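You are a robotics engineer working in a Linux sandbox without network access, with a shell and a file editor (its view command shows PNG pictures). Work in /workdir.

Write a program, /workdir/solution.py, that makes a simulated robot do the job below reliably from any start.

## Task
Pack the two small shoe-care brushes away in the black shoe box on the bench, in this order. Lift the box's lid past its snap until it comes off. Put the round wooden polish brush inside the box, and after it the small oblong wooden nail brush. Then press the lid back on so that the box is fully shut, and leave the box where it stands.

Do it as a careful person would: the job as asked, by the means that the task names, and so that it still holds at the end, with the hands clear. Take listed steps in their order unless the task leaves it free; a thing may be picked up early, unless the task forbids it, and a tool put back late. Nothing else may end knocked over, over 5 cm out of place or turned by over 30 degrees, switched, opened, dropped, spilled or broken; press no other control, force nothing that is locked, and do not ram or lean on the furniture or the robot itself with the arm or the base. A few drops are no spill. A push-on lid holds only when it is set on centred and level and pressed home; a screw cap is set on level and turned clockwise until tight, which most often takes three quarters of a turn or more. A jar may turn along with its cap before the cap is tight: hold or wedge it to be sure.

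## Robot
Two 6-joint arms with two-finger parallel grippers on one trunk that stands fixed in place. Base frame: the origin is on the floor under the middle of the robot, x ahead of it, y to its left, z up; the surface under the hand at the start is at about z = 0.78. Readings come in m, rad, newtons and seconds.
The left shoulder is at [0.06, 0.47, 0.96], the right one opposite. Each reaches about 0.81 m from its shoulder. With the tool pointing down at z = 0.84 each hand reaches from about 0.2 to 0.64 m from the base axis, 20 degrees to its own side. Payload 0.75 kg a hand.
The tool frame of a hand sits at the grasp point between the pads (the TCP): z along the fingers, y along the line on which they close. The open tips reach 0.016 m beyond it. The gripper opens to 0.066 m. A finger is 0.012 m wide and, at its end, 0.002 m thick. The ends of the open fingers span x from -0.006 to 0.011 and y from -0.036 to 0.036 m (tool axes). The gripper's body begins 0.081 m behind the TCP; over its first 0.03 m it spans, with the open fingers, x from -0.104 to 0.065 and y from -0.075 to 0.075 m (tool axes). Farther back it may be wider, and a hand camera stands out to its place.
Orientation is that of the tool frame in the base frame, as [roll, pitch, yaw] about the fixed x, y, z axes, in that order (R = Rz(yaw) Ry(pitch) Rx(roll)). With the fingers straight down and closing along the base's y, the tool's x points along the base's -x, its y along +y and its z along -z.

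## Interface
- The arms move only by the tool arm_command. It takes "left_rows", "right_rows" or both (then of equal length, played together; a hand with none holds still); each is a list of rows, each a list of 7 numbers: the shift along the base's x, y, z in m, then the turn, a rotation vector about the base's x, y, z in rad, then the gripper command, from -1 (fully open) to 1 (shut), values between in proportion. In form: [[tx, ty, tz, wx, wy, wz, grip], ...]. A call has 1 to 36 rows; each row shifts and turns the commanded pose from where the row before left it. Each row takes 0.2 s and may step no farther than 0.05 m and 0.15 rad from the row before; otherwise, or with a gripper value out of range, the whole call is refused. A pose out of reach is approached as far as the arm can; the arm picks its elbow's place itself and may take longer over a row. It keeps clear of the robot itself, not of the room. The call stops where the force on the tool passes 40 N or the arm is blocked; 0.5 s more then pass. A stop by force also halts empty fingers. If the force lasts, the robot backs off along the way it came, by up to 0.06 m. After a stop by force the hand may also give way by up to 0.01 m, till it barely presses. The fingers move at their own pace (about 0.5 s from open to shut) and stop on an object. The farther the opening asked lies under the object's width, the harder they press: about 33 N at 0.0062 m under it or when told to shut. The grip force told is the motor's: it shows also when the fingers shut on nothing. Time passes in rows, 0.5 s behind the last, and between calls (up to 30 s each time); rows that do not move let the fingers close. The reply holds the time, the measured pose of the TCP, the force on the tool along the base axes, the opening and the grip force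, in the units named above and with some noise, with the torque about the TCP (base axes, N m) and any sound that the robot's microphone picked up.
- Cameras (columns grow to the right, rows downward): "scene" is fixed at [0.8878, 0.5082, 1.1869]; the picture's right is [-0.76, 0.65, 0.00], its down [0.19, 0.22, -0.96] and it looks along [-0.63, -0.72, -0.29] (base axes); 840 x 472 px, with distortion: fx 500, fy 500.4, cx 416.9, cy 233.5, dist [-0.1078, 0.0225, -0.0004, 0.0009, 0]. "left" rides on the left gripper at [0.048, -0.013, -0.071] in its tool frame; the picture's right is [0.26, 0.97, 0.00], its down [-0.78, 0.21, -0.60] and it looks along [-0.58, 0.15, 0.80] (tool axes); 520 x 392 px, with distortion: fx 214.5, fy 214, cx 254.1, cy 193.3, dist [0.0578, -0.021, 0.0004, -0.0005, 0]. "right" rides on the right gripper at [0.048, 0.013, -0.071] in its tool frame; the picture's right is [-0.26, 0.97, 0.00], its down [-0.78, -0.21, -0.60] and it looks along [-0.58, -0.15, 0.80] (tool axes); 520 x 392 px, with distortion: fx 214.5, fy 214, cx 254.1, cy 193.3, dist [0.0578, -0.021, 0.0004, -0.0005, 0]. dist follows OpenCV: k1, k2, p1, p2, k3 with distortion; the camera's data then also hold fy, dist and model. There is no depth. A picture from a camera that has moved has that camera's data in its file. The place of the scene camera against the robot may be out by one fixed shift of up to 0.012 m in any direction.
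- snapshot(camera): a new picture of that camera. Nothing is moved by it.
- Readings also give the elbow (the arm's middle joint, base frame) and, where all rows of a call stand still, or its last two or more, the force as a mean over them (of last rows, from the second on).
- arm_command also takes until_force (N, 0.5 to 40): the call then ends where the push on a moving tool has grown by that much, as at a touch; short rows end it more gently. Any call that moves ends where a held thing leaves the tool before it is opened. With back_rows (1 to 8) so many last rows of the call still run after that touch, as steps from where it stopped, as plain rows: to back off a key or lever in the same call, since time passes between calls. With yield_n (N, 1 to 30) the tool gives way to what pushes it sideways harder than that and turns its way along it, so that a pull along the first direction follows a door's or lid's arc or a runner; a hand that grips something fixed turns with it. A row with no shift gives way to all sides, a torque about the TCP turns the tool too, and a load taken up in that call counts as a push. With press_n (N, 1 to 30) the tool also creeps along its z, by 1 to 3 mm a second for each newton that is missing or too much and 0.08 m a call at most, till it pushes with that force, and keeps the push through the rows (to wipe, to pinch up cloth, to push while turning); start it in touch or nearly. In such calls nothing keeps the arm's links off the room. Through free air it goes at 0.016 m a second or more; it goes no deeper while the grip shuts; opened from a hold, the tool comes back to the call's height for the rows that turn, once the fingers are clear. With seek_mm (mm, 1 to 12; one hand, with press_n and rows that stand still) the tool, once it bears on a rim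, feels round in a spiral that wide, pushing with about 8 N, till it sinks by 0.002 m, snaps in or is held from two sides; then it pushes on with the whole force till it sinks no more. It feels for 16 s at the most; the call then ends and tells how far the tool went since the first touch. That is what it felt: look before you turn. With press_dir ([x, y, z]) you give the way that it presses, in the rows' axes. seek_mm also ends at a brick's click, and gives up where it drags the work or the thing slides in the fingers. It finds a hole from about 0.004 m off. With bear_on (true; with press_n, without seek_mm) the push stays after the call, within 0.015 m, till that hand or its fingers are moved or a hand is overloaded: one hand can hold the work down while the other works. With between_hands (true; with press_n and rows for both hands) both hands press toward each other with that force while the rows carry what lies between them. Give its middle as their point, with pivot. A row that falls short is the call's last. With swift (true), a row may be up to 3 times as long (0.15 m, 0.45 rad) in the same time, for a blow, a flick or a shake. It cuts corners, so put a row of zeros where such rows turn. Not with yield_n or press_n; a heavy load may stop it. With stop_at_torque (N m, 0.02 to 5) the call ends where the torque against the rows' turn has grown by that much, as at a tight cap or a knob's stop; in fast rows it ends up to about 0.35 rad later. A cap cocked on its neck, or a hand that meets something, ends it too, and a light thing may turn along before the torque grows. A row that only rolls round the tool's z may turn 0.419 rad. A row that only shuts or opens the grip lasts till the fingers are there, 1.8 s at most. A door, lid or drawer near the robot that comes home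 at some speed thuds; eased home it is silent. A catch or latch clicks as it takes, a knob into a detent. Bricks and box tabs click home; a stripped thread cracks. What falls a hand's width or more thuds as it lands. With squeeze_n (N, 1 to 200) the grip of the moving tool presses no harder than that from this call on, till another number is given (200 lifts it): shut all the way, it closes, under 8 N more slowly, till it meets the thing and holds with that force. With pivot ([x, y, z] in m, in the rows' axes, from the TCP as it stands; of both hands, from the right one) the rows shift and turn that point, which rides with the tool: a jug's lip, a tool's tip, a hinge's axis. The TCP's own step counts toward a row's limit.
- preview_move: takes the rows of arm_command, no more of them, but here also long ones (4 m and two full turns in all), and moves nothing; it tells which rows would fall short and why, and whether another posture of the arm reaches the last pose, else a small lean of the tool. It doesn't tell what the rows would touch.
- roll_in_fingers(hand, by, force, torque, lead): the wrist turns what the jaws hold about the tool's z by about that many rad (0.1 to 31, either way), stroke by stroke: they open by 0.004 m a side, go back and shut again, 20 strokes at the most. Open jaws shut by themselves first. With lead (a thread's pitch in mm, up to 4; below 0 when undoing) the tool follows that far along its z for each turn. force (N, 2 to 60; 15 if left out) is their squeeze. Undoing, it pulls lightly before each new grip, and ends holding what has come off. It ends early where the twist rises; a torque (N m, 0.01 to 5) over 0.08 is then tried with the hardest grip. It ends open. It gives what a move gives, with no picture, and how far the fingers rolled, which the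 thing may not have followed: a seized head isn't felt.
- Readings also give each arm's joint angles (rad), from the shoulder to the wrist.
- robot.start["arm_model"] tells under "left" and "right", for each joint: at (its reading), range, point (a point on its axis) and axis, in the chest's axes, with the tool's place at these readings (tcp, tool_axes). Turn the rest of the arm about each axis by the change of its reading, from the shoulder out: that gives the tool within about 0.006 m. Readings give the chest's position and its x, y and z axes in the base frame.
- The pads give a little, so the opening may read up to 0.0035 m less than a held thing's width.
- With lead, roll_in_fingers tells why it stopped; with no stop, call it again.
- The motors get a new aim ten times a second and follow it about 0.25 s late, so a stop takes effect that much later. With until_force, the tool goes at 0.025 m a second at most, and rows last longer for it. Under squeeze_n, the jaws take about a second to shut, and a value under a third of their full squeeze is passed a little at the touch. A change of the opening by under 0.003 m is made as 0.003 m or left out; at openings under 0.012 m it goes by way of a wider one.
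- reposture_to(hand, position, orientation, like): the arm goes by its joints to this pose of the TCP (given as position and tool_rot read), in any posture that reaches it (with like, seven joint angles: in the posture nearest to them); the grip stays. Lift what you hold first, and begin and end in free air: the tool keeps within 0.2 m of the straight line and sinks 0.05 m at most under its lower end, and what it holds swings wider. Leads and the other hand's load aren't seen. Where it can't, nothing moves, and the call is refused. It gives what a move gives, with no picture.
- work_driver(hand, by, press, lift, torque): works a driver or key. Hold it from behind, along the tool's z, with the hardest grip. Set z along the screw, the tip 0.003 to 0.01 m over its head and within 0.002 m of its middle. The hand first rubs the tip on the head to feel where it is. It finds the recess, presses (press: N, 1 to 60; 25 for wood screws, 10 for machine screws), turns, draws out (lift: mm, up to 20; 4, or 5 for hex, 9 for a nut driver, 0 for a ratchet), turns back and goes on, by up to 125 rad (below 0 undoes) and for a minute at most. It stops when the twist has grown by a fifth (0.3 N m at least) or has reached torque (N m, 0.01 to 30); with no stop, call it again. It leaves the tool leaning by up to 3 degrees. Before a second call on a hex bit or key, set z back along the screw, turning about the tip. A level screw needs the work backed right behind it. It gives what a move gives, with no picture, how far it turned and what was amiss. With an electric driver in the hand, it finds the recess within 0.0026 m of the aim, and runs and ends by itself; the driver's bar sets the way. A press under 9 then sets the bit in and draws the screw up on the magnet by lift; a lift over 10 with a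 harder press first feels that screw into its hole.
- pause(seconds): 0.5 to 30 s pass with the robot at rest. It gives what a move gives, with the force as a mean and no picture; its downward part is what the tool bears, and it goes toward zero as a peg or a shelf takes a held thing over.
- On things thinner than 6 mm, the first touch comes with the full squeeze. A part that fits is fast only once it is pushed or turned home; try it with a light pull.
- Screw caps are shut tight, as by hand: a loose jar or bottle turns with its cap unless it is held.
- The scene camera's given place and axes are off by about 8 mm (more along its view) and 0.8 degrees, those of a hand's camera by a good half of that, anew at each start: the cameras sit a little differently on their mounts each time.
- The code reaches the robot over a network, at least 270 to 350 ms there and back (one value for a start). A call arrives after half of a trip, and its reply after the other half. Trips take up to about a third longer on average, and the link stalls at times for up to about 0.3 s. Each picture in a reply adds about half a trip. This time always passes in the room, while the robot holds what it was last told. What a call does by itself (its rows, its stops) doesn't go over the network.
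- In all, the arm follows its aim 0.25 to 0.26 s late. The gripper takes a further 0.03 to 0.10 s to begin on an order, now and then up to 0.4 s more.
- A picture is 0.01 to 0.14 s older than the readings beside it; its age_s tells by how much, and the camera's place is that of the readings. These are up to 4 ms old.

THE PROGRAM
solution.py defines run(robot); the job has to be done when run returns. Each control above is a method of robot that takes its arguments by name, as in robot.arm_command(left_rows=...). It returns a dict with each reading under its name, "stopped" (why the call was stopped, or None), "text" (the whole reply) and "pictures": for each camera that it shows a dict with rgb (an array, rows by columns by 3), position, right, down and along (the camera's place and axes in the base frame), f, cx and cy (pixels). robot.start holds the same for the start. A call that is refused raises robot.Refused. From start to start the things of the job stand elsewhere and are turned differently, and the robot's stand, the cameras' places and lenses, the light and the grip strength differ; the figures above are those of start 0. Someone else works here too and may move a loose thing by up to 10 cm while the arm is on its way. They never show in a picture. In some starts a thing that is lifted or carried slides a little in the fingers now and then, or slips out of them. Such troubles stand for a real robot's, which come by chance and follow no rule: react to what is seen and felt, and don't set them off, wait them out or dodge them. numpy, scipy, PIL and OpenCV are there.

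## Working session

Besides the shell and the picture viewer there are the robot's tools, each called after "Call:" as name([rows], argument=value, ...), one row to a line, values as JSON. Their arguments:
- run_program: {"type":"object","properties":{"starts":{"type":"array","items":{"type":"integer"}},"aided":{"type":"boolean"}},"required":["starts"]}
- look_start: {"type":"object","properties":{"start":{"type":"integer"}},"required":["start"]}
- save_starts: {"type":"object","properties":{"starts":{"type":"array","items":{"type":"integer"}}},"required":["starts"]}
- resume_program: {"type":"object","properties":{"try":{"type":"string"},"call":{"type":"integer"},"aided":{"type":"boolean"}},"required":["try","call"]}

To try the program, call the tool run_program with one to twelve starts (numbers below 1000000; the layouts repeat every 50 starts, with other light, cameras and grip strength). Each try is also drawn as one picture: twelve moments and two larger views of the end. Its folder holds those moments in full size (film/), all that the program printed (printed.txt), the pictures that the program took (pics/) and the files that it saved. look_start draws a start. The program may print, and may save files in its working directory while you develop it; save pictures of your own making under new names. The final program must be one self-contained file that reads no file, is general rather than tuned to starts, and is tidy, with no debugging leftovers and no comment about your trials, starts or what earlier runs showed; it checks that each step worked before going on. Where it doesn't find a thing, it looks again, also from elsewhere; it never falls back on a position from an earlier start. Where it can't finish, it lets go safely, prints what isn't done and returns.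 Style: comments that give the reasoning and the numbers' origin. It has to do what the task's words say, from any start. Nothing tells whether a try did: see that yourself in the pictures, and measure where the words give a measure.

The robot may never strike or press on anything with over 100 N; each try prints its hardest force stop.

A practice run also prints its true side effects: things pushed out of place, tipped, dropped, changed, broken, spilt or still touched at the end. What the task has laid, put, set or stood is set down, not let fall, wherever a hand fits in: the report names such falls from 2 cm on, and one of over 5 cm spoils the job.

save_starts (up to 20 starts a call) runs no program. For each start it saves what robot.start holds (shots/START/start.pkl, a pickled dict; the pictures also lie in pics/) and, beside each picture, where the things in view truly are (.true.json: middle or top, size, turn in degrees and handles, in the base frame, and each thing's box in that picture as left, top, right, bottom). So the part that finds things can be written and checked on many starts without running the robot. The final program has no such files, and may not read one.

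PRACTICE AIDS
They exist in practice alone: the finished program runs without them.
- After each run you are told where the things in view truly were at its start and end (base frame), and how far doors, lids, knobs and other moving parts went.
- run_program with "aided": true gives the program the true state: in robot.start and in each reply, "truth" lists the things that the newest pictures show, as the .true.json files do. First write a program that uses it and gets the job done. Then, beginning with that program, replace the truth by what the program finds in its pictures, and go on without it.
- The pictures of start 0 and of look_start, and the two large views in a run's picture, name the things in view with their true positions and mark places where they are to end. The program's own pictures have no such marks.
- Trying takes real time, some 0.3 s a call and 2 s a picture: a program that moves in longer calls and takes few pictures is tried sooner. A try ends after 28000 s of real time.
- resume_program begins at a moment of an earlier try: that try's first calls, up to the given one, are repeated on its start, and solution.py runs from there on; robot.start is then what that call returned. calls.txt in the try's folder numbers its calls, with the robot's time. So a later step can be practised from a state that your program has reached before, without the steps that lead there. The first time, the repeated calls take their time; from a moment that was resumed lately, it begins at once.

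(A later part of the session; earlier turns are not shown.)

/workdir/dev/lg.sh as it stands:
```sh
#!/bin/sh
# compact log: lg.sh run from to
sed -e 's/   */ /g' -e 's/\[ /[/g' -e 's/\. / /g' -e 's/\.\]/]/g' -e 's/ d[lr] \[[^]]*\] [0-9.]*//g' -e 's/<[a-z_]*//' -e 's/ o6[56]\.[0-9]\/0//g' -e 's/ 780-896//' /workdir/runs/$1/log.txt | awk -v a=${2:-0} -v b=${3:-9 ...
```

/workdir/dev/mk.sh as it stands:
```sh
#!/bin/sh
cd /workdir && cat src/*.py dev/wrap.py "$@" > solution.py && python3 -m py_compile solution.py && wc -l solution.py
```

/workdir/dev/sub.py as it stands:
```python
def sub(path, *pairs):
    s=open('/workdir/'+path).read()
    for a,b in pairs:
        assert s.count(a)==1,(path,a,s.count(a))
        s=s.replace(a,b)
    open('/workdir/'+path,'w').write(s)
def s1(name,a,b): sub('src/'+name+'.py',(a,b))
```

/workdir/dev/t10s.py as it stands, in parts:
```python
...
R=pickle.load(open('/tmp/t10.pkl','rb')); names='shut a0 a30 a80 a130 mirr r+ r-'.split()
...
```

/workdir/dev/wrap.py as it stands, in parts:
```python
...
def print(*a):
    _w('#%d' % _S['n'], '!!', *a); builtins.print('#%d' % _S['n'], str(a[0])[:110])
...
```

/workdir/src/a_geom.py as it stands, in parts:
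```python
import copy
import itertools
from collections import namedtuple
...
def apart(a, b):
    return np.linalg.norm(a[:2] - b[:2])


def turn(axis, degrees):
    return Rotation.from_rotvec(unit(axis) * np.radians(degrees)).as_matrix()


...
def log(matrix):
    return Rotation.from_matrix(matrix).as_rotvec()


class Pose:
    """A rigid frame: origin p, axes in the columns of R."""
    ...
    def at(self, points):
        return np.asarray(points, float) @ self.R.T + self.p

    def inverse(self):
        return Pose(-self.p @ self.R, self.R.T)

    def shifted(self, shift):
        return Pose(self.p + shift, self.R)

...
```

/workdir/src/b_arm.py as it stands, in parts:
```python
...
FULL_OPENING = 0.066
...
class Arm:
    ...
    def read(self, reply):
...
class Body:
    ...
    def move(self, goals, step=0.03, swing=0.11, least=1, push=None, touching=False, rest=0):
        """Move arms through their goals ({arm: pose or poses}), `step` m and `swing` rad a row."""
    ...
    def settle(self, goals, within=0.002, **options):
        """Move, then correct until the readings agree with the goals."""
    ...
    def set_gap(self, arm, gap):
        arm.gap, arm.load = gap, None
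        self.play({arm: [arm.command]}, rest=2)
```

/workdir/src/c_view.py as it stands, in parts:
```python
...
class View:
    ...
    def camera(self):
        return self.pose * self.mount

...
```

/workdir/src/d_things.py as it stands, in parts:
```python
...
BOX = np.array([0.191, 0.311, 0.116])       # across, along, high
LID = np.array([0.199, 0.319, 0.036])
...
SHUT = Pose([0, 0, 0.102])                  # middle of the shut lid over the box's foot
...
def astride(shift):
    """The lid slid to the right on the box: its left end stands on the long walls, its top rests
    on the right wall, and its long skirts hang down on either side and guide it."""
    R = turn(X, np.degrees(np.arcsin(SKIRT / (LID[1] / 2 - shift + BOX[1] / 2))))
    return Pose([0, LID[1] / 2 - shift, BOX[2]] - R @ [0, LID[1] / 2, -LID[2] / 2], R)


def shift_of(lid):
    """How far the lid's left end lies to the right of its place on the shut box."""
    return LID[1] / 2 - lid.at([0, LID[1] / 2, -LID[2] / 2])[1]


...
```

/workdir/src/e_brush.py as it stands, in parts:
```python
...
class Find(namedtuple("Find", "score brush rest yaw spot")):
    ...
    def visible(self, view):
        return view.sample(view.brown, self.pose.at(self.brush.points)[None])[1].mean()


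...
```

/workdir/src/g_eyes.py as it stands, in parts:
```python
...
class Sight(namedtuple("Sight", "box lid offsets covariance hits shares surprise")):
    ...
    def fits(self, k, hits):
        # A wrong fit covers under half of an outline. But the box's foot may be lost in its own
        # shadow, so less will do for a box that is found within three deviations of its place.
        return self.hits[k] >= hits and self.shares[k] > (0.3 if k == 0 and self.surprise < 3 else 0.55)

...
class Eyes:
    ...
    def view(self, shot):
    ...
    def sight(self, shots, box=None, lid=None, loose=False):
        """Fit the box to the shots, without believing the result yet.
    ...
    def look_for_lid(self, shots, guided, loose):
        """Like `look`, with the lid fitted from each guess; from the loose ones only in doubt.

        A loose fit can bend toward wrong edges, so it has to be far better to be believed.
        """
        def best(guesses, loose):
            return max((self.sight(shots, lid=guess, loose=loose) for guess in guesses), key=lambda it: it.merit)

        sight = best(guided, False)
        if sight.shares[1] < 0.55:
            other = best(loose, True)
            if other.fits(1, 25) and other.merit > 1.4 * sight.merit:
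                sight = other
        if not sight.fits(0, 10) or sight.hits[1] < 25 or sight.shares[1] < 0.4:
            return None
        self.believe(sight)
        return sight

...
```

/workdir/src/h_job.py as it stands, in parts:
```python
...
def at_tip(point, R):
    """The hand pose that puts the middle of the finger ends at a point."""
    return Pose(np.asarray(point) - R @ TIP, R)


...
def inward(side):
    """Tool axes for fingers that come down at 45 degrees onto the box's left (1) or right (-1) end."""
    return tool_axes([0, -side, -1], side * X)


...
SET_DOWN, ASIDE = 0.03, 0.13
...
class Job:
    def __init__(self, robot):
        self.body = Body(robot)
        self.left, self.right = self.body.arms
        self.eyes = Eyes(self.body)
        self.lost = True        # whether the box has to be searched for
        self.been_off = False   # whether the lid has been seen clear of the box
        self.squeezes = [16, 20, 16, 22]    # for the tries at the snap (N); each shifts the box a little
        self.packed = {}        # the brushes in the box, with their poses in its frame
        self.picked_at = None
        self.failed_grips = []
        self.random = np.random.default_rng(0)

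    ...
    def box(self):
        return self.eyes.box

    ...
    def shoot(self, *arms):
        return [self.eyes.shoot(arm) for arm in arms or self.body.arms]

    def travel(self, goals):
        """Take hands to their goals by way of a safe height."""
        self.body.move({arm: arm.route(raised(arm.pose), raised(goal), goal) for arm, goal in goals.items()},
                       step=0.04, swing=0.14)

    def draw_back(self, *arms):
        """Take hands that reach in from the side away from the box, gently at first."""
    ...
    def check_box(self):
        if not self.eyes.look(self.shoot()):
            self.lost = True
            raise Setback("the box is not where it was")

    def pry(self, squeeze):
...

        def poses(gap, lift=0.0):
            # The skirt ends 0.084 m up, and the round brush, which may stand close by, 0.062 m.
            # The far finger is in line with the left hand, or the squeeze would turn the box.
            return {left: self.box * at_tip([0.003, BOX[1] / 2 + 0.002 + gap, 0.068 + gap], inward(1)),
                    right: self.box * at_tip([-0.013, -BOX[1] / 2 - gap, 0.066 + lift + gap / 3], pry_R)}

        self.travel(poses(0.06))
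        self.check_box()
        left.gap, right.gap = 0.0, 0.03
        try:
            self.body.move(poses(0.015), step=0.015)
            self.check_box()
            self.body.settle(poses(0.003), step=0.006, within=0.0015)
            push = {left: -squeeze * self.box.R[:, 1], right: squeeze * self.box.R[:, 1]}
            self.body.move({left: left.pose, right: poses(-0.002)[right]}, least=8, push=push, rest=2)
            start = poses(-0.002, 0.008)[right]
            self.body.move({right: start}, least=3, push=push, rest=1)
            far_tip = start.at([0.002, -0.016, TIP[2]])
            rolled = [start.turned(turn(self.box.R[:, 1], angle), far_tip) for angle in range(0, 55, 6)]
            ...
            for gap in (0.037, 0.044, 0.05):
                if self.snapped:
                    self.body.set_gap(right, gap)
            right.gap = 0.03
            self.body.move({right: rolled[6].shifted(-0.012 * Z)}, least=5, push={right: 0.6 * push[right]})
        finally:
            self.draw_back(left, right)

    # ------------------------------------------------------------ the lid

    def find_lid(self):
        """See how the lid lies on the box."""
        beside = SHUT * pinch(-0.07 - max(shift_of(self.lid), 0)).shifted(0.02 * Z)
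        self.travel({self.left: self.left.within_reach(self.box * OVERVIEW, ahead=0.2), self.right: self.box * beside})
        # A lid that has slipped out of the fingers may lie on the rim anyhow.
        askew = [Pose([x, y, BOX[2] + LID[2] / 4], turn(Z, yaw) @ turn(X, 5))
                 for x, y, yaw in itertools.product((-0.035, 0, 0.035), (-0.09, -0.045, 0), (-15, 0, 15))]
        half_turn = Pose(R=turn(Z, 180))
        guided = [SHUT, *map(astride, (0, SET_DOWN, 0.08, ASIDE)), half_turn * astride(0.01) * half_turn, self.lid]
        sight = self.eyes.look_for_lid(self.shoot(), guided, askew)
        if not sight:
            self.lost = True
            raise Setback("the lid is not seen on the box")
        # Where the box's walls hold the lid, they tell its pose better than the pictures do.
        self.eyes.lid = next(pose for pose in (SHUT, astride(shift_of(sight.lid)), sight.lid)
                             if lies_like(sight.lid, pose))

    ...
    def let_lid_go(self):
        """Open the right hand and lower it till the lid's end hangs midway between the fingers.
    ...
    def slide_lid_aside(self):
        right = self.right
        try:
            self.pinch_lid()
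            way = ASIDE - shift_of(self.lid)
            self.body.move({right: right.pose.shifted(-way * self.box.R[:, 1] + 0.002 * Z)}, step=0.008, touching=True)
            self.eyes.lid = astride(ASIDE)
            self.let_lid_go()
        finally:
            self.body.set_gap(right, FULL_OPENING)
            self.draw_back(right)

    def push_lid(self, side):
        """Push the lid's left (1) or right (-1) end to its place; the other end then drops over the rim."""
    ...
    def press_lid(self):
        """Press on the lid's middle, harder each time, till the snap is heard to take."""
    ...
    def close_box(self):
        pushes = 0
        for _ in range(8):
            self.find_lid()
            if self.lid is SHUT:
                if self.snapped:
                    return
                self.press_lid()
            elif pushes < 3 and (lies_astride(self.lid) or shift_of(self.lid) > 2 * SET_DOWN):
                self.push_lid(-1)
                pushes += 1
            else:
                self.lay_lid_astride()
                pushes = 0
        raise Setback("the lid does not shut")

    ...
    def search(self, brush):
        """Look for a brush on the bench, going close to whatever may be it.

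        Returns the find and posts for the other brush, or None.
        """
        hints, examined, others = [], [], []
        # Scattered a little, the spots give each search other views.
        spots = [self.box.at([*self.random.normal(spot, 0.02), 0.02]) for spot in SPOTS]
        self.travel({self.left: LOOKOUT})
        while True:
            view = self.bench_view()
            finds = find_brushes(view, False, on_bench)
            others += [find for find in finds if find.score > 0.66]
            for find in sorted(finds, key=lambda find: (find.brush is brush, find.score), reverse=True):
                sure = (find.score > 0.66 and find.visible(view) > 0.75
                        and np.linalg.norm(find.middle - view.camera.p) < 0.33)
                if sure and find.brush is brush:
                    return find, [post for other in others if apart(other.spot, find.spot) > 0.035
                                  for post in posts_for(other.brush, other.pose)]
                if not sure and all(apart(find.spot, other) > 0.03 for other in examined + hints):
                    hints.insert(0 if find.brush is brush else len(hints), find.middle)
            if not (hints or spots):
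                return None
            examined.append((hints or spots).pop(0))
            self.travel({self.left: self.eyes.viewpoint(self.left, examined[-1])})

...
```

```bash
cd /workdir; cat > /tmp/ed.py <<'EOF'
from sub import s1 as sub
# 1. kind mix-up
sub('h_job', '''                sure = (find.score > 0.66 and find.visible(view) > 0.75
                        and np.linalg.norm(find.middle - view.camera.p) < 0.33)
''', '''                # Partly hidden, the nail brush's end can pass for the round brush. So only a view
                # that is aimed at it is believed, and not against a better match of the other kind.
                rivals = [other.score for other in others
                          if other.brush is not find.brush and apart(other.spot, find.spot) < 0.035]
                sure = (examined and apart(find.spot, examined[-1]) < 0.04
                        and find.score > max([0.66, *rivals]) and find.visible(view) > 0.75)
''')
# 2. interrupted slide
sub('h_job', '''            self.body.move({right: right.pose.shifted(-way * self.box.R[:, 1] + 0.002 * Z)}, step=0.008, touching=True)
            self.eyes.lid = astride(ASIDE)
            self.let_lid_go()
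        finally:
            self.body.set_gap(right, FULL_OPENING)
            self.draw_back(right)
''', '''            self.body.move({right: right.pose.shifted(-way * self.box.R[:, 1] + 0.002 * Z)}, step=0.008, touching=True)
        finally:
            # However far the hand has got, so far has the lid's end come at the most.
            reached = -self.box.inverse().at(right.pose.p)[1] - LID[1] / 2
            self.eyes.lid = astride(np.clip(reached, shift_of(self.lid), ASIDE))
            self.let_lid_go()
            self.draw_back(right)
''')
# 3. lid guesses
sub('h_job', '''                 for x, y, yaw in itertools.product((-0.035, 0, 0.035), (-0.09, -0.045, 0), (-15, 0, 15))]
''', '''                 for x, y, yaw in itertools.product((-0.035, 0, 0.035), (-0.09, -0.045, 0), (-15, 0, 15))]
        askew += [Pose([0, 0, BOX[2] + 0.005], turn(X, pitch) @ turn(Y, roll))
                  for pitch, roll in itertools.product((-5, 0, 5), (-8, 8))]
''')
sub('h_job', 'look_for_lid(self.shoot(), guided, askew)', 'look_for_lid(self.shoot(), guided, guided + askew)')
sub('g_eyes', '''        if sight.shares[1] < 0.55:
            other = best(loose, True)
            if other.fits(1, 25) and other.merit > 1.4 * sight.merit:''', '''        if sight.shares[1] < 0.72:
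            other = best(loose, True)
            if other.fits(1, 25) and other.merit > 1.35 * sight.merit:''')
# 4. box back
sub('h_job', '''        self.lost = True        # whether the box has to be searched for
''', '''        self.lost = True        # whether the box has to be searched for
        self.stand = None       # where the box stood before it was first touched
''')
sub('h_job', '''            self.check_box()
            self.body.settle(poses(0.003), step=0.006, within=0.0015)
''', '''            self.check_box()
            self.stand = self.stand or self.box
            self.body.settle(poses(0.003), step=0.006, within=0.0015)
''')
sub('h_job', '''    # ------------------------------------------------------------ the lid

''', '''    def push_box(self, way):
        """Push the box so far to the left, low on an end wall; open fingers keep it from turning."""
        arm, side = (self.left, 1) if way < 0 else (self.right, -1)

        def pose(gap):
            return self.box * at_tip([0, side * (BOX[1] / 2 + gap), 0.06 + max(gap, 0)], inward(side))

        self.travel({arm: pose(0.05)})
        self.check_box()
        try:
            self.body.move({arm: [pose(0.01), pose(0.0), pose(-abs(way))]}, step=0.008, touching=True)
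            self.eyes.box = self.box * Pose(way * Y)
        finally:
            self.draw_back(arm)

    # ------------------------------------------------------------ the lid

''')
sub('h_job', '''            if self.lid is SHUT:
                if self.snapped:
                    return
                self.press_lid()
            elif''', '''            # As a rule the work moves the light box by 0.015 m at most; repeated tries may add to that.
            way = self.box.inverse().at(self.stand.p)[1]
            if self.lid is SHUT and not self.snapped:
                self.press_lid()
            elif self.lid is SHUT:
                if abs(way) < 0.025:
                    return
                self.push_box(np.clip(way, -0.06, 0.06))
            elif''')
EOF
cd dev; PYTHONPATH=. python3 /tmp/ed.py; cat t10.py t10s.py
```

```text
# find_lid: guided vs loose fits against the truth
exec(open('/workdir/dev/replay.py').read())
import multiprocessing as mp
cv2.setNumThreads(1)
H=Pose(R=turn(Z,180))
def rolled(side):
    R=turn(Y,side*np.degrees(np.arcsin(SKIRT/BOX[0])))
    return Pose([side*0.004,0,SHUT.p[2]+SKIRT/2-0.001],R)
G=[SHUT,*map(astride,(0,SET_DOWN,.08,ASIDE)),H*astride(.01)*H,rolled(1),rolled(-1)]
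names='shut a0 a30 a80 a130 mirr r+ r-'.split()
askew=[Pose([x,y,BOX[2]+LID[2]/4],turn(Z,yaw)@turn(X,5)) for x,y,yaw in itertools.product((-0.035,0,0.035),(-0.09,-0.045,0),(-15,0,15))]
def one(run):
    out=[]; R_=load(run); Gn={sh['arm']:colour_gains(sh['picture']) for sh in R_[0]['shots']}
    for r in R_:
        if r['k'].get('lid') is None or r['loads']['right']: continue
        for sh in r['shots']: sh['picture']=dict(sh['picture'],gains=Gn[sh['arm']])
        e,shots,k=rebuild(r); p,yaw,tilt=truth_rel(r)
        if np.abs(p[:2]).max()>.16 or tilt>25: continue
        g=[e.sight(shots,lid=x) for x in G]; l=max((e.sight(shots,lid=x,loose=True) for x in askew[1::3]+G),key=lambda s:s.merit)
        out.append(dict(run=run,n=r['n'],p=p,yaw=yaw,tilt=tilt,g=[(s.merit,s.shares[1],s.hits[1],s.lid.p,log(s.lid.R)) for s in g],l=(l.merit,l.shares[1],l.hits[1],l.lid.p,log(l.lid.R))))
    return out
if __name__=='__main__':
    runs=[r for r in sorted(os.listdir('/workdir/runs')) if r[:3] in('036','037','038')]
    with mp.Pool(2) as p: R=sum(p.map(one,runs,1),[])
    pickle.dump(R,open('/tmp/t10.pkl','wb')); print(len(R))
import pickle,numpy as np
np.set_printoptions(precision=1,suppress=True,linewidth=200)
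R=pickle.load(open('/tmp/t10.pkl','rb')); names='shut a0 a30 a80 a130 mirr r+ r-'.split()
def cls(d):
    p,t=d['p']*1000,d['tilt']
    if t<2 and abs(p[2])<2: return 'shut'
    s=-p[1]; exp_t=np.degrees(np.arcsin(.033/(.315-abs(s)/1000)))
    if abs(p[0])<3.5 and abs(d['yaw'])<2.1 and abs(t-exp_t)<1.3: return 'astr' if s>-3 else 'mirr'
    return 'other'
good=[]
for d in R:
    c=cls(d); m=np.array([g[0] for g in d['g']]); k=m.argmax(); k0=m[:6].argmax(); ratio=d['l'][0]/m.max()
    ok=(c=='shut' and k==0) or (c=='astr' and 1<=k<=4) or (c=='mirr' and k==5)
    if ok: good.append((ratio,d['g'][k][1],m[6:].max()/m[k],d['run'],d['n']))
    else: print(d['run'][:3],d['run'][9:],d['n'],c,np.round(d['p']*1000).astype(int),'y%d t%d'%(d['yaw'],d['tilt']),'| old',names[k0],'%.0f %.2f'%d['g'][k0][:2],'new',names[k],'%.0f %.2f'%d['g'][k][:2],'| loose %.0f %.2f x%.2f'%(*d['l'][:2],ratio),np.round((d['l'][3]-[0,0,.102])*1000).astype(int),np.degrees(d['l'][4]))
A=np.array([g[:3] for g in good]); print(len(A)); np.set_printoptions(precision=2)
for j,n in enumerate(('ratio','share','rolled/best')): print(n,np.percentile(A[:,j],[0,2,10,50,90,98,100]))
print([('%.2f %.2f'%g[:2],g[3],g[4]) for g in sorted(good)[-5:]])
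```

```bash
cd /workdir; cat > /tmp/ed.py <<'EOF'
from sub import s1 as sub
sub('h_job', '''            way = ASIDE - shift_of(self.lid)
            self.body.move({right: right.pose.shifted(-way * self.box.R[:, 1] + 0.002 * Z)}, step=0.008, touching=True)
        finally:
            # However far the hand has got, so far has the lid's end come at the most.
            reached = -self.box.inverse().at(right.pose.p)[1] - LID[1] / 2
            self.eyes.lid = astride(np.clip(reached, shift_of(self.lid), ASIDE))
            self.let_lid_go()
            self.draw_back(right)
''', '''            start, shift = right.pose, shift_of(self.lid)
            goal = start.shifted(self.box.R @ [0, shift - ASIDE, 0.002])
            # A lid that slips on the way is let go just as carefully, and then looked at anew.
            with contextlib.suppress(Setback):
                self.body.move({right: goal}, step=0.008, touching=True)
            self.eyes.lid = astride(shift + apart(start.p, right.pose.p))
            self.let_lid_go()
        finally:
            self.body.set_gap(right, FULL_OPENING)
            self.draw_back(right)
''')
sub('a_geom', 'import copy\n', 'import contextlib\nimport copy\n')
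EOF
cd dev; PYTHONPATH=. python3 /tmp/ed.py; cd ..; cat >> /tmp/x_box.py <<'EOF'
EOF
cat > dev/x_box.py <<'EOF'


# ======== practice only: pretend that the box stood elsewhere, to exercise push_box
_close = Job.close_box
def _cb(self):
    if not _S.get('moved'):
        _S['moved'] = True
        s = 0.04 if int(abs(self.body.robot.start['left_position'][0] * 1e4)) % 2 else -0.04
        self.stand = self.stand * Pose(s * Y); builtins.print('pretend', s)
    _close(self)
Job.close_box = _cb
EOF
sh dev/mk.sh dev/x_slip.py
```

```text
1944 solution.py
```

Call:
run_program(starts=[202,207,210,213,206,212], aided=true)

```text
start 202: the program ran to its end; ended at 731 s after 281 calls; force stops 0; side effects: polish brush was dropped, not set down; picture: runs/039_start202/film.png
truly, at the start (base frame, m): shoe box middle [0.46, -0.1, 0.838], turned -90.0 degrees; round polish brush middle [0.579, 0.183, 0.811], turned -55.0 degrees; nail brush middle [0.299, 0.2, 0.797], turned 173.0 degrees; box lid middle [0.46, -0.1, 0.882], turned -90.0 degrees
truly, at the end (base frame, m): shoe box middle [0.462, -0.103, 0.838], turned -89.0 degrees; round polish brush middle [0.791, 0.028, 0.811], turned -72.0 degrees; nail brush middle [0.299, 0.2, 0.797], turned 173.0 degrees; box lid middle [0.465, -0.237, 0.885], turned -89.0 degrees; crumb of dried mud middle [0.515, -0.77, 0.786], turned -50.0 degrees; crumb of dried mud middle [0.506, -0.847, 0.787], turned 30.0 degrees
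truly, parts that move: right bench drawer slides from 0 (shut) to 320 (open) mm: 0 at the start, 0 to 0 on the way, 0 at the end
{'lid': ('lift_lid', 0, 0.9), 'round': ('travel', 0, 0.4), 'nail': ('pick', 0, 0.7)}
#39 Setback: the held thing left the tool
#116 Setback: the held thing left the tool
#128 Setback: the round polish brush cannot be reached
#152 Setback: the round polish brush was not found
#178 Setback: the round polish brush was not found
#204 Setback: the round polish brush was not found
#212 Setback: the round polish brush cannot be reached
#238 Setback: the round polish brush was not found
#246 Setback: the round polish brush cannot be reached
#254 Setback: the round polish brush cannot be reached
#280 Setback: the round polish brush was not found
#281 Not done: put the round polish brush in; put the nail brush in; press the lid back on

start 207: the program ran to its end; ended at 430 s after 208 calls; force stops 0; side effects: none; picture: runs/039_start207/film.png
truly, at the start (base frame, m): shoe box middle [0.46, -0.05, 0.838], turned -90.0 degrees; round polish brush middle [0.565, 0.31, 0.811], turned -26.0 degrees; nail brush middle [0.4, 0.277, 0.797], turned 147.0 degrees; box lid middle [0.46, -0.05, 0.882], turned -90.0 degrees; black school shoe middle [0.61, 0.438, 0.822], turned -89.0 degrees
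truly, at the end (base frame, m): shoe box middle [0.464, -0.056, 0.838], turned -89.0 degrees; box lid middle [0.464, -0.056, 0.882], turned -89.0 degrees
{'lid': ('lift_lid', 0, 0.7), 'round': ('pick', 0, 0.7), 'nail': ('travel', 0, 0.8)}
#38 Setback: the held thing left the tool
#111 Setback: the held thing left the tool
#141 Setback: the nail brush is not where it was
#157 Setback: the held thing left the tool
#208 Done.

start 210: the program ran to its end; ended at 456 s after 193 calls; force stops 0; side effects: sole brush was dropped, not set down; round polish brush was let fall 3 cm into its place; nail brush was let fall 16 cm into its place; picture: runs/039_start210/film.png
truly, at the start (base frame, m): shoe box middle [0.46, -0.1, 0.838], turned -90.0 degrees; round polish brush middle [0.568, 0.212, 0.811], turned 108.0 degrees; nail brush middle [0.496, 0.119, 0.797], turned 1.0 degrees; box lid middle [0.46, -0.1, 0.882], turned -90.0 degrees
truly, at the end (base frame, m): shoe box middle [0.46, -0.098, 0.838], turned -90.0 degrees; box lid middle [0.46, -0.098, 0.882], turned -90.0 degrees; right bench drawer middle [0.448, -0.51, 0.672], slid to 0.0 (shut 0.0, open 0.32); left bench drawer middle [0.448, 0.15, 0.672], slid to 0.0 (shut 0.0, open 0.32)
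truly, parts that move: left bench drawer slides from 0 (shut) to 320 (open) mm: 0 at the start, 0 to 0 on the way, 0 at the end; right bench drawer slides from 0 (shut) to 320 (open) mm: 0 at the start, 0 to 0 on the way, 0 at the end
{'lid': ('slide_lid_aside', 0, 0.9), 'round': ('travel', 0, 0.7), 'nail': ('travel', 0, 0.9)}
#87 Setback: the held thing left the tool
#117 Setback: the round polish brush is not seen in the box
#150 Setback: the held thing left the tool
#193 Done.

start 213: the program ran to its end; ended at 432 s after 217 calls; force stops 0; side effects: none; picture: runs/039_start213/film.png
truly, at the start (base frame, m): shoe box middle [0.46, -0.15, 0.838], turned -90.0 degrees; round polish brush middle [0.505, 0.221, 0.811], turned -42.0 degrees; nail brush middle [0.528, 0.106, 0.797], turned -107.0 degrees; box lid middle [0.46, -0.15, 0.882], turned -90.0 degrees
truly, at the end (base frame, m): shoe box middle [0.463, -0.145, 0.838], turned -91.0 degrees; box lid middle [0.463, -0.145, 0.882], turned -91.0 degrees
truly, parts that move: left bench drawer slides from 0 (shut) to 320 (open) mm: 0 at the start, 0 to 0 on the way, 0 at the end
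{'lid': ('slide_lid_aside', 0, 0.9), 'round': ('pick', 0, 0.9), 'nail': ('travel', 0, 0.3)}
#105 Setback: the held thing left the tool
#142 Setback: stopped in row 4 (left hand): the held thing left the tool
#160 Setback: the held thing left the tool
#164 Setback: the nail brush cannot be reached
#217 Done.

start 206: the program ran to its end; ended at 438 s after 206 calls; force stops 0; side effects: polish brush was dropped, not set down; round polish brush was let fall 15 cm into its place; picture: runs/039_start206/film.png
truly, at the start (base frame, m): shoe box middle [0.51, -0.1, 0.838], turned -90.0 degrees; round polish brush middle [0.575, 0.17, 0.811], turned 170.0 degrees; nail brush middle [0.367, 0.073, 0.797], turned 69.0 degrees; box lid middle [0.51, -0.1, 0.882], turned -90.0 degrees
truly, at the end (base frame, m): shoe box middle [0.515, -0.09, 0.838], turned -90.0 degrees; box lid middle [0.515, -0.09, 0.882], turned -90.0 degrees; right bench drawer middle [0.498, -0.51, 0.672], slid to 0.0 (shut 0.0, open 0.32); left bench drawer middle [0.498, 0.15, 0.672], slid to 0.0 (shut 0.0, open 0.32)
truly, parts that move: right bench drawer slides from 0 (shut) to 320 (open) mm: 0 at the start, 0 to 0 on the way, 0 at the end; left bench drawer slides from 0 (shut) to 320 (open) mm: 0 at the start, 0 to 0 on the way, 0 at the end
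{'lid': ('slide_lid_aside', 0, 0.5), 'round': ('travel', 0, 0.7), 'nail': ('travel', 0, 0.2)}
#109 Setback: the held thing left the tool
#150 Setback: the held thing left the tool
#206 Done.

start 212: the program ran to its end; ended at 437 s after 195 calls; force stops 0; side effects: polish brush was dropped, not set down; round polish brush was let fall 16 cm into its place; nail brush was let fall 3 cm into its place; picture: runs/039_start212/film.png
truly, at the start (base frame, m): shoe box middle [0.46, -0.05, 0.838], turned -90.0 degrees; round polish brush middle [0.626, 0.158, 0.811], turned -107.0 degrees; nail brush middle [0.305, 0.202, 0.797], turned -180.0 degrees; box lid middle [0.46, -0.05, 0.882], turned -90.0 degrees
truly, at the end (base frame, m): shoe box middle [0.46, -0.038, 0.838], turned -90.0 degrees; box lid middle [0.46, -0.038, 0.882], turned -90.0 degrees
truly, parts that move: right bench drawer slides from 0 (shut) to 320 (open) mm: 0 at the start, 0 to 0 on the way, 0 at the end; left bench drawer slides from 0 (shut) to 320 (open) mm: 0 at the start, 0 to 0 on the way, 0 at the end
{'lid': ('guide_lid_down', 2, 0.9), 'round': ('travel', 0, 0.9), 'nail': ('pick', 0, 0.8)}
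#43 Setback: the held thing left the tool
#106 Setback: the held thing left the tool
#138 Setback: the held thing left the tool
#147 Setback: a pose was out of reach
#195 Done.
```

```bash
cd /workdir; echo "UPTO = 'lid'" >> dev/x_box.py; sh dev/mk.sh dev/x_box.py
```

```text
1917 solution.py
```

Call:
run_program(starts=[250,253,256,257,265], aided=true)

```text
start 250: the program ran to its end; ended at 189 s after 101 calls; force stops 0; side effects: none; picture: runs/040_start250/film.png
truly, at the start (base frame, m): shoe box middle [0.51, -0.1, 0.838], turned -90.0 degrees; round polish brush middle [0.572, 0.146, 0.811], turned 137.0 degrees; nail brush middle [0.475, 0.135, 0.797], turned 118.0 degrees; box lid middle [0.51, -0.1, 0.882], turned -90.0 degrees
truly, at the end (base frame, m): shoe box middle [0.506, -0.051, 0.838], turned -90.0 degrees; round polish brush middle [0.572, 0.146, 0.811], turned 137.0 degrees; nail brush middle [0.474, 0.15, 0.797], turned 120.0 degrees; box lid middle [0.506, -0.051, 0.882], turned -90.0 degrees; right bench drawer middle [0.498, -0.51, 0.672], slid to 0.0 (shut 0.0, open 0.32); left bench drawer middle [0.498, 0.15, 0.672], slid to 0.0 (shut 0.0, open 0.32)
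truly, parts that move: right bench drawer slides from 0 (shut) to 320 (open) mm: 0 at the start, 0 to 0 on the way, 0 at the end; left bench drawer slides from 0 (shut) to 320 (open) mm: 0 at the start, 0 to 0 on the way, 0 at the end
pretend 0.04
#101 Done.

start 253: the program ran to its end; ended at 223 s after 115 calls; force stops 0; side effects: none; picture: runs/040_start253/film.png
truly, at the start (base frame, m): shoe box middle [0.46, -0.1, 0.838], turned -90.0 degrees; round polish brush middle [0.607, 0.101, 0.811], turned -43.0 degrees; nail brush middle [0.378, 0.241, 0.797], turned -130.0 degrees; box lid middle [0.46, -0.1, 0.882], turned -90.0 degrees
truly, at the end (base frame, m): shoe box middle [0.464, -0.055, 0.838], turned -92.0 degrees; round polish brush middle [0.607, 0.101, 0.811], turned -43.0 degrees; nail brush middle [0.378, 0.241, 0.797], turned -130.0 degrees; box lid middle [0.464, -0.055, 0.882], turned -92.0 degrees
pretend 0.04
#115 Done.

start 256: the program ran to its end; ended at 190 s after 105 calls; force stops 0; side effects: shoe box was pushed out of place; picture: runs/040_start256/film.png
truly, at the start (base frame, m): shoe box middle [0.51, -0.1, 0.838], turned -90.0 degrees; round polish brush middle [0.575, 0.17, 0.811], turned 170.0 degrees; nail brush middle [0.367, 0.073, 0.797], turned 69.0 degrees; box lid middle [0.51, -0.1, 0.882], turned -90.0 degrees
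truly, at the end (base frame, m): shoe box middle [0.515, -0.049, 0.838], turned -90.0 degrees; round polish brush middle [0.575, 0.17, 0.811], turned 170.0 degrees; nail brush middle [0.367, 0.073, 0.797], turned 69.0 degrees; box lid middle [0.515, -0.049, 0.882], turned -90.0 degrees
truly, parts that move: left bench drawer slides from 0 (shut) to 320 (open) mm: 0 at the start, 0 to 0 on the way, 0 at the end
pretend 0.04
#105 Done.

start 257: the program ran to its end; ended at 212 s after 116 calls; force stops 0; side effects: shoe box was pushed out of place; picture: runs/040_start257/film.png
truly, at the start (base frame, m): shoe box middle [0.46, -0.05, 0.838], turned -90.0 degrees; round polish brush middle [0.565, 0.31, 0.811], turned -26.0 degrees; nail brush middle [0.4, 0.277, 0.797], turned 147.0 degrees; box lid middle [0.46, -0.05, 0.882], turned -90.0 degrees
truly, at the end (base frame, m): shoe box middle [0.467, 0.003, 0.838], turned -90.0 degrees; round polish brush middle [0.565, 0.31, 0.811], turned -26.0 degrees; nail brush middle [0.4, 0.277, 0.797], turned 147.0 degrees; box lid middle [0.467, 0.003, 0.882], turned -90.0 degrees
#33 Setback: the lid is not loose between the fingers
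pretend 0.04
#116 Done.

start 265: the program ran to its end; ended at 199 s after 100 calls; force stops 0; side effects: none; picture: runs/040_start265/film.png
truly, at the start (base frame, m): shoe box middle [0.46, -0.1, 0.838], turned -90.0 degrees; round polish brush middle [0.619, 0.138, 0.811], turned 152.0 degrees; nail brush middle [0.379, 0.211, 0.797], turned -96.0 degrees; box lid middle [0.46, -0.1, 0.882], turned -90.0 degrees
truly, at the end (base frame, m): shoe box middle [0.459, -0.051, 0.838], turned -90.0 degrees; round polish brush middle [0.619, 0.138, 0.811], turned 152.0 degrees; nail brush middle [0.379, 0.211, 0.797], turned -96.0 degrees; box lid middle [0.459, -0.051, 0.882], turned -90.0 degrees
pretend 0.04
#100 Done.
```

```bash
cd /workdir; sh dev/lg.sh 040_start257 8 50 190; sed -i 's/s = 0.04 if .* else -0.04/s = -0.04/' dev/x_box.py; sh dev/mk.sh dev/x_box.py
```

```text
#9 sight [105] [0.72] s0.7 box [449 -48] y0.1 | 
#10 18s pry L[451 121 865] F[-13 7 5] o0.0/15 R[436 -220 858] F[-12 -4 6] o30.0/0 | 
#11 19s pry R[437 -219 858] F[4 -1 5] o30.0/0 | 
#12 22s pry L[450 119 864] F[-7 18 -1] o0.0/15 R[435 -214 854] F[-7 -19 4] o29.8/0 | 
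#13 24s pry R[435 -214 863] F[-3 -16 -10] o29.6/0 | lid[460 -49 882 y-90 t0 864-900] box[460 -49 838 y-90 t0]
#14 26s pry R[438 -213 867] F[-14 -19 4] o29.6/0 | lid[462 -48 885 y-90 t1 864-905] box[462 -49 840 y-90 t1 780-901]
#15 28s pry R[442 -212 870] F[-16 -20 4] o29.5/0 | lid[469 -48 890 y-90 t3 864-916] box[468 -49 846 y-90 t3 780-911]
#16 >> ['heard: pop']
#16 31s pry R[449 -212 872] F[-16 -21 6] o29.8/0 | lid[475 -47 894 y-90 t4 865-924] box[471 -48 847 y-90 t4 780-914]
#17 32s pry R[445 -215 858] F[18 -12 -10] o29.8/0 | lid[472 -51 883 y-91 t0 865-901] box[472 -51 838 y-90 t0]
#18 34s draw_back L[449 132 861] F[16 -9 -9] o0.0/15 R[449 -229 857] F[-14 0 6] o30.0/0 | lid[472 -52 883 y-90 t0 865-901] box[472 -52 838 y-90 t0]
#18 miss [1 0 3] [-0 -0.5 0.2]
#18 miss [0 -1 0] [-1.2 -0.1 0.6]
#19 36s draw_back L[450 177 859] F[15 -6 -8] o0.0/15 R[461 -270 858] F[-16 0 6] o30.0/0 | 
#19 miss [0 0 2] [-0.3 -0.6 -0.1]
#19 miss [0 -2 -1] [-1.1 -0.3 0.6]
#20 40s travel L[333 45 1079] F[-13 20 -12] R[450 -292 905] F[-10 1 6] | 
#22 sight [49 62] [0.79 0.76] s1.5 box [452 -55] y-1.2 lid/seat [0 0 0] [-0 -0 -0] | 
#23 44s pinch_lid R[448 -241 883] F[-12 -2 6] | 
#25 sight [128] [0.86] s1.5 box [452 -57] y-1.2 | 
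#26 47s pinch_lid R[449 -231 885] F[-2 -2 -10] | 
#27 48s pinch_lid R[448 -221 885] F[-5 -3 -6] | 
#27 miss [0 0 0] [0.3 -0.2 -0 ]
#29 sight [114] [0.77] s1.1 box [452 -58] y-1.2 | 
#30 52s pinch_lid R[454 -222 896] F[-6 -1 3] o0.0/14 | lid[474 -46 883 y-90 t0 865-901] box[474 -46 838 y-90 t0]
#31 54s lift_lid R[454 -222 895] F[-1 -2 2] | 
#32 55s draw_back R[452 -236 896] F[14 3 -11] | 
#32 miss [1 0 -1] [-0.2 -0 -0.2]
#33 57s draw_back R[450 -280 898] F[12 0 -10] | 
#33 miss [1 -1 -2] [-0.2 0.2 0 ]
#33 !! Setback: the lid is not loose between the fingers
#34 59s travel L[339 47 1077] F[-11 15 -9] R[448 -300 908] F[-13 0 6] | 
#36 sight [44 72] [0.66 0.87] s1.4 box [456 -53] y-1.2 lid/seat [0 0 -0] [-0 0 0] | 
#37 63s pinch_lid R[451 -240 883] F[-12 -2 7] | 
#39 sight [129] [0.84] s1.0 box [456 -53] y-1.1 | 
#40 66s pinch_lid R[452 -227 885] F[-13 -3 6] | 
#41 68s pinch_lid R[453 -216 884] F[-11 -4 7] | 
#41 miss [0 -1 1] [-0.1 -0.2 0.2]
#43 sight [122] [0.81] s0.7 box [456 -53] y-1.2 | 
#44 70s pinch_lid R[454 -217 884] F[-12 -2 7] o34.8/20 | lid[474 -45 884 y-90 t0 865-902]
#45 73s lift_lid R[453 -217 943] F[6 2 -10] o34.8/20 | lid[474 -46 954 y-90 t4 923-985] box[474 -45 838 y-90 t0]
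#45 miss [1 0 3] [-0.1 -1 -0.1]
#46 75s guide_lid_down R[443 -252 951] F[13 2 -10] o34.8/20 | lid[458 -81 967 y-88 t11 919-1015]
#46 miss [0 0 1] [-0.2 0.1 -0.5]
#48 sight [74 102] [0.88 0.81] s2.8 box [457 -52] y-1.2 lid/seat [-16 -35 81] [5.4 -8.9 1.2] | lid[457 -81 967 y-88 t11 919-1015]
#49 78s guide_lid_down R[438 -252 933] F[3 -2 5] o34.8/20 | lid[454 -77 951 y-89 t11 903-999]
#50 80s guide_lid_down R[439 -254 908] F[-11 -1 5] o34.8/20 | lid[455 -79 925 y-89 t10 879-972]
#50 miss [-1 0 0] [0.1 -0.2 0.1]
end lid[467 3 882 y-90 t0 864-900] box[467 3 838 y-90 t0] round[565 310 811 y-26 t0 780-842] nail[400 277 797 y147 t0 780-814]
1917 solution.py
```

Call:
run_program(starts=[254,257,264], aided=true)

```text
start 254: the program ran to its end; ended at 194 s after 104 calls; force stops 0; side effects: none; picture: runs/041_start254/film.png
truly, at the start (base frame, m): shoe box middle [0.46, -0.05, 0.838], turned -90.0 degrees; round polish brush middle [0.646, 0.196, 0.811], turned -56.0 degrees; nail brush middle [0.437, 0.291, 0.797], turned -82.0 degrees; box lid middle [0.46, -0.05, 0.882], turned -90.0 degrees
truly, at the end (base frame, m): shoe box middle [0.468, -0.086, 0.838], turned -90.0 degrees; round polish brush middle [0.646, 0.196, 0.811], turned -56.0 degrees; nail brush middle [0.437, 0.291, 0.797], turned -82.0 degrees; box lid middle [0.468, -0.086, 0.882], turned -90.0 degrees
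pretend -0.04
#104 Done.

start 257: the program ran to its end; ended at 221 s after 122 calls; force stops 0; side effects: none; picture: runs/041_start257/film.png
truly, at the start (base frame, m): shoe box middle [0.46, -0.05, 0.838], turned -90.0 degrees; round polish brush middle [0.565, 0.31, 0.811], turned -26.0 degrees; nail brush middle [0.4, 0.277, 0.797], turned 147.0 degrees; box lid middle [0.46, -0.05, 0.882], turned -90.0 degrees
truly, at the end (base frame, m): shoe box middle [0.468, -0.084, 0.838], turned -90.0 degrees; round polish brush middle [0.565, 0.31, 0.811], turned -26.0 degrees; nail brush middle [0.4, 0.277, 0.797], turned 147.0 degrees; box lid middle [0.468, -0.084, 0.882], turned -90.0 degrees; crumb of dried mud middle [0.515, -0.72, 0.786], turned -50.0 degrees
#40 Setback: stopped in row 3 (right hand): the held thing left the tool
pretend -0.04
#122 Done.

start 264: the program ran to its end; ended at 200 s after 105 calls; force stops 0; side effects: none; picture: runs/041_start264/film.png
truly, at the start (base frame, m): shoe box middle [0.51, -0.15, 0.838], turned -90.0 degrees; round polish brush middle [0.605, 0.058, 0.811], turned 24.0 degrees; nail brush middle [0.572, 0.17, 0.797], turned -169.0 degrees; box lid middle [0.51, -0.15, 0.882], turned -90.0 degrees
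truly, at the end (base frame, m): shoe box middle [0.507, -0.194, 0.838], turned -89.0 degrees; round polish brush middle [0.605, 0.058, 0.811], turned 24.0 degrees; nail brush middle [0.572, 0.17, 0.797], turned -169.0 degrees; box lid middle [0.507, -0.194, 0.882], turned -89.0 degrees; right bench drawer middle [0.497, -0.56, 0.672], slid to 0.0 (shut 0.0, open 0.32); left bench drawer middle [0.498, 0.1, 0.672], slid to 0.0 (shut 0.0, open 0.32)
truly, parts that move: left bench drawer slides from 0 (shut) to 320 (open) mm: 0 at the start, 0 to 0 on the way, 0 at the end; right bench drawer slides from 0 (shut) to 320 (open) mm: 0 at the start, 0 to 0 on the way, 0 at the end
pretend -0.04
#105 Done.
```

```bash
cd /workdir; sh dev/lg.sh 041_start257 1 62 200 | grep -v miss
```

```text
#1 4s travel L[343 302 1008] F[0 -1 6] R[342 -402 1010] F[7 4 4] | 
#3 mount [92] [0.53] [1 -0.4 0.3 0.1 0.3 -0.4]
#3 mount [95] [0.56] [0.6 0.5 -0 0.2 0.1 -0.5]
#3 sight [135] [0.94] s1.6 box [455 -46] y-0.2 | 
#4 12s travel L[455 180 917] F[3 0 6] R[437 -270 873] F[4 -2 4] | 
#6 sight [100] [0.69] s1.5 box [452 -45] y0.3 | 
#7 15s pry L[453 138 875] F[-13 8 4] o0.0/15 R[439 -228 860] F[4 -1 5] o30.0/0 | 
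#9 sight [103] [0.73] s1.2 box [453 -45] y0.4 | 
#10 18s pry L[454 124 865] F[-12 7 5] o0.0/15 R[440 -216 857] F[4 0 5] o30.0/0 | 
#11 19s pry R[441 -216 856] F[6 0 2] o30.0/0 | 
#12 20s pry R[440 -216 858] F[-6 -2 3] o30.0/0 | 
#13 21s pry R[443 -216 859] F[-13 -4 5] o30.0/0 | 
#14 24s pry L[454 124 865] F[1 16 2] o0.0/15 R[442 -211 857] F[-8 -20 5] o29.8/0 | lid[460 -48 882 y-90 t0 864-900] box[460 -48 838 y-90 t0]
#15 26s pry R[441 -211 864] F[15 -14 -10] o29.8/0 | 
#16 28s pry R[444 -210 868] F[-15 -20 5] o29.6/0 | lid[467 -46 887 y-90 t1 864-909] box[466 -47 842 y-90 t1 780-905]
#17 31s pry R[449 -210 870] F[-16 -21 5] o29.6/0 | lid[474 -45 892 y-90 t4 864-920] box[472 -47 848 y-90 t4 780-915]
#18 >> ['heard: pop']
#18 33s pry R[454 -210 873] F[-16 -24 6] o29.6/0 | lid[477 -43 895 y-90 t4 865-926] box[475 -46 848 y-90 t4 780-916]
#19 35s pry R[451 -213 856] F[18 -14 -11] o29.8/0 | lid[475 -48 884 y-90 t0 865-902] box[475 -49 838 y-90 t0]
#20 36s draw_back L[451 138 862] F[14 -8 -8] o0.0/14 R[455 -224 858] F[-13 -2 5] o30.0/0 | lid[475 -49 883 y-90 t0 865-901]
#21 38s draw_back L[451 183 861] F[15 -6 -8] o0.0/15 R[467 -264 860] F[-15 0 6] o30.0/0 | 
#22 42s travel L[337 47 1077] F[-13 21 -12] R[458 -286 908] F[-13 -1 6] | 
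#24 sight [48 66] [0.77 0.8 ] s2.2 box [455 -53] y-0.7 lid/seat [0 0 0] [-0.1 -0 0 ] | 
#25 46s pinch_lid R[452 -241 885] F[-12 -2 6] | 
#27 sight [124] [0.83] s1.5 box [456 -54] y-0.7 | 
#28 49s pinch_lid R[453 -228 884] F[-13 -3 7] | 
#29 51s pinch_lid R[453 -218 885] F[-12 -3 6] | 
#31 sight [117] [0.79] s0.9 box [455 -54] y-0.6 | 
#32 54s pinch_lid R[455 -218 884] F[-7 -2 4] o34.5/20 | lid[475 -49 884 y-90 t0 865-902]
#33 56s lift_lid R[454 -218 944] F[13 3 -10] o34.5/20 | lid[475 -48 954 y-90 t4 925-983] box[475 -48 838 y-90 t0]
#34 58s guide_lid_down R[444 -253 951] F[14 2 -10] o34.5/20 | lid[459 -83 968 y-88 t10 921-1014]
#36 sight [71 93] [0.88 0.75] s2.7 box [457 -53] y-0.7 lid/seat [-13 -34 82] [5.1 -9.3 0.9] | lid[459 -84 968 y-88 t10 921-1016]
#37 >> ['stopped in row 3 (right hand): the held thing left the tool; the commanded pose is now the measured one']
#37 61s guide_lid_down R[441 -255 937] F[-1 0 0] o0.0/14 | lid[459 -63 911 y-88 t12 859-963]
#38 63s lift_lid R[441 -255 937] F[-4 0 1] | 
#39 65s draw_back R[440 -268 935] F[-1 1 -6] | 
#40 66s draw_back R[443 -311 932] F[-12 2 5] | 
#40 !! Setback: stopped in row 3 (right hand): the held thing left the tool
#41 69s travel L[341 49 1083] F[9 -13 2] R[457 -294 903] F[-13 1 6] | 
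#43 sight [36 9] [0.57 0.11] s1.9 box [459 -58] y-0.4 lid/seat [0 -0 0] [-0 0 0] | 
#43 sight [30 27] [0.47 0.32] s3.0 box [458 -60] y-1.0 lid/seat [1 -1 17] [6 -0.2 -0.1] | 
#43 sight [42 0] [0.68 0 ] s0.9 box [456 -52] y-1.1 lid/seat [1 -84 9] [8.3 -0.1 -0.1] | 
#43 sight [51 62] [0.66 0.76] s2.8 box [458 -54] y-0.5 lid/seat [-7 -10 25] [3.9 -6.4 -1.7] | 
#43 sight [51 67] [0.67 0.82] s2.8 box [458 -54] y-0.5 lid/seat [-7 -10 26] [4.3 -6.5 -1.3] | 
#43 sight [52 69] [0.68 0.84] s2.7 box [458 -54] y-0.5 lid/seat [-11 -13 26] [5.2 -8 -0.1] | 
#43 sight [53 69] [0.69 0.85] s2.7 box [459 -54] y-0.5 lid/seat [-11 -13 25] [5.2 -8.6 -0.2] | 
#44 76s pinch_lid R[445 -254 893] F[4 0 5] | 
#46 sight [130] [0.8] s0.8 box [459 -53] y-0.5 | 
#47 79s pinch_lid R[447 -239 894] F[-12 -3 7] | 
#48 81s pinch_lid R[446 -222 895] F[-10 -4 5] | 
#50 sight [133] [0.82] s0.9 box [459 -52] y-0.6 | 
#51 84s pinch_lid R[447 -222 896] F[-8 -1 4] o35.1/20 | lid[461 -61 912 y-88 t9 869-955]
#52 86s lift_lid R[448 -222 944] F[14 2 -10] o34.6/19 | lid[462 -62 967 y-88 t10 918-1016]
#53 88s guide_lid_down R[447 -242 948] F[-3 0 -9] o34.6/19 | lid[455 -80 958 y-86 t8 920-997]
#55 sight [62 92] [0.84 0.7 ] s2.8 box [457 -58] y-0.8 lid/seat [-17 -24 71] [3 -8 2.1] | lid[455 -80 958 y-86 t8 920-996]
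#55 sight [71 92] [0.92 0.73] s0.7 box [459 -52] y-0.6 lid/seat [-19 -31 72] [2.3 -8.2 3 ] | 
#56 91s guide_lid_down R[439 -251 935] F[3 1 5] o34.5/18 | lid[453 -88 951 y-87 t10 907-995]
#57 93s guide_lid_down R[438 -253 910] F[-10 0 6] o34.5/18 | lid[452 -89 926 y-87 t10 882-969]
#58 95s guide_lid_down R[457 -253 908] F[-13 -1 6] o34.3/18 | lid[469 -89 921 y-87 t9 880-961] box[477 -48 838 y-89 t0]
#59 97s guide_lid_down R[466 -253 902] F[-14 0 8] o34.2/18 | lid[476 -89 916 y-86 t4 887-945] box[479 -48 839 y-89 t1 780-898]
#60 99s guide_lid_down R[462 -253 894] F[5 1 4] o34.1/18 | lid[478 -90 911 y-88 t5 879-944] box[479 -48 838 y-89 t0]
#61 100s lift_lid R[456 -253 884] F[5 -1 6] o34.1/17 | lid[475 -90 901 y-89 t5 869-934] box[475 -48 838 y-89 t0]
#62 102s let_lid_go R[453 -252 881] F[4 0 3] | lid[474 -91 895 y-89 t7 858-932]
end lid[468 -84 882 y-90 t0 864-900] box[468 -84 838 y-90 t0] round[565 310 811 y-26 t0 780-842] nail[400 277 797 y147 t0 780-814]
```

```bash
cd /workdir; cat > dev/pn.py <<'EOF'
# first pinch: how far the box went in y during the push and the closing, opening after closing
import re,glob,sys,os
out=[]
for f in sorted(glob.glob('/workdir/runs/0[34]*/log.txt')):
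    L=open(f).read().split('\n'); y=None; seq=[]; ly=None
    for l in L:
        m=re.search(r'box\[(\d+) (-?\d+) 8',l)
        if m: y=int(m.group(2))
        if re.search(r'^#\d+ \d+s pinch_lid<l',l):
            o=re.search(r'o([\d.]+)/(\d+)',l); seq.append((y,float(o.group(1)),re.search(r'F\[([^]]*)\]',l).group(1).split()[1]))
            if float(o.group(1))<60: break
    if len(seq)>=4:
        out.append('%s:%d,%d/%.1f'%(f.split('/')[3].replace('_start','_'),seq[-2][0]-seq[-3][0],seq[-1][0]-seq[-2][0],seq[-1][1]))
print(' '.join(out))
EOF
python3 dev/pn.py; grep -l "not loose" runs/0[2-4]*/log.txt | tr '\n' ' '; echo; grep -l "left the tool" runs/0{26,28,30,31,32,33,34,35,36,40,41}*/log.txt | tr '\n' ' '
```

```text
030_103:0,1/34.7 030_108:0,0/34.6 030_114:2,4/34.9 030_119:0,0/34.7 030_15:0,2/34.7 030_50:0,1/34.8 030_55:0,0/34.7 030_56:0,0/34.7 030_62:0,0/35.0 030_63:0,0/34.8 030_67:0,3/34.8 030_68:0,0/34.8 031_105:0,1/35.0 031_106:0,0/34.7 031_113:0,0/34.8 031_117:0,0/34.7 031_119:0,0/34.7 031_14:0,0/34.7 031_151:0,0/34.9 031_152:0,0/34.8 031_154:0,0/35.0 031_164:0,0/34.7 031_50:0,2/34.8 036_10:0,1/34.8 036_169:0,1/34.8 036_203:0,0/34.8 036_214:0,0/34.7 036_251:0,1/34.8 036_253:0,0/34.8 036_258:0,2/34.9 036_262:0,0/34.8 036_304:0,1/34.8 036_355:0,0/34.8 036_366:0,0/34.7 036_368:0,0/34.6 037_200:0,0/34.8 037_201:0,1/34.8 037_202:0,0/34.8 037_205:0,0/34.7 037_206:0,1/34.7 037_207:0,0/34.8 037_208:0,1/34.8 037_209:0,1/34.8 037_211:0,0/34.7 037_212:0,1/34.9 038_201:0,1/34.7 038_202:0,3/34.8 038_206:0,1/34.7 038_207:0,0/34.8 038_210:0,2/34.8 038_212:0,1/34.7 038_213:0,0/34.8 038_215:0,0/34.6 038_216:0,0/34.6 038_217:0,3/34.8 039_202:0,0/34.8 039_206:1,2/34.7 039_207:0,0/34.8 039_210:0,2/34.8 039_212:0,0/34.9 039_213:0,0/34.8 040_250:0,2/34.9 040_253:0,0/34.8 040_256:0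,0/34.8 040_257:0,6/0.0 040_265:0,1/34.8 041_254:0,0/34.8 041_257:0,0/34.5 041_264:0,0/34.7
runs/021_start0/log.txt runs/021_start63/log.txt runs/025_start10/log.txt runs/037_start201/log.txt runs/037_start207/log.txt runs/038_start202/log.txt runs/038_start207/log.txt runs/040_start257/log.txt 
runs/041_start257/log.txt grep: runs/032*/log.txt: No such file or directory
grep: runs/033*/log.txt: No such file or directory
grep: runs/034*/log.txt: No such file or directory
grep: runs/035*/log.txt: No such file or directory
```

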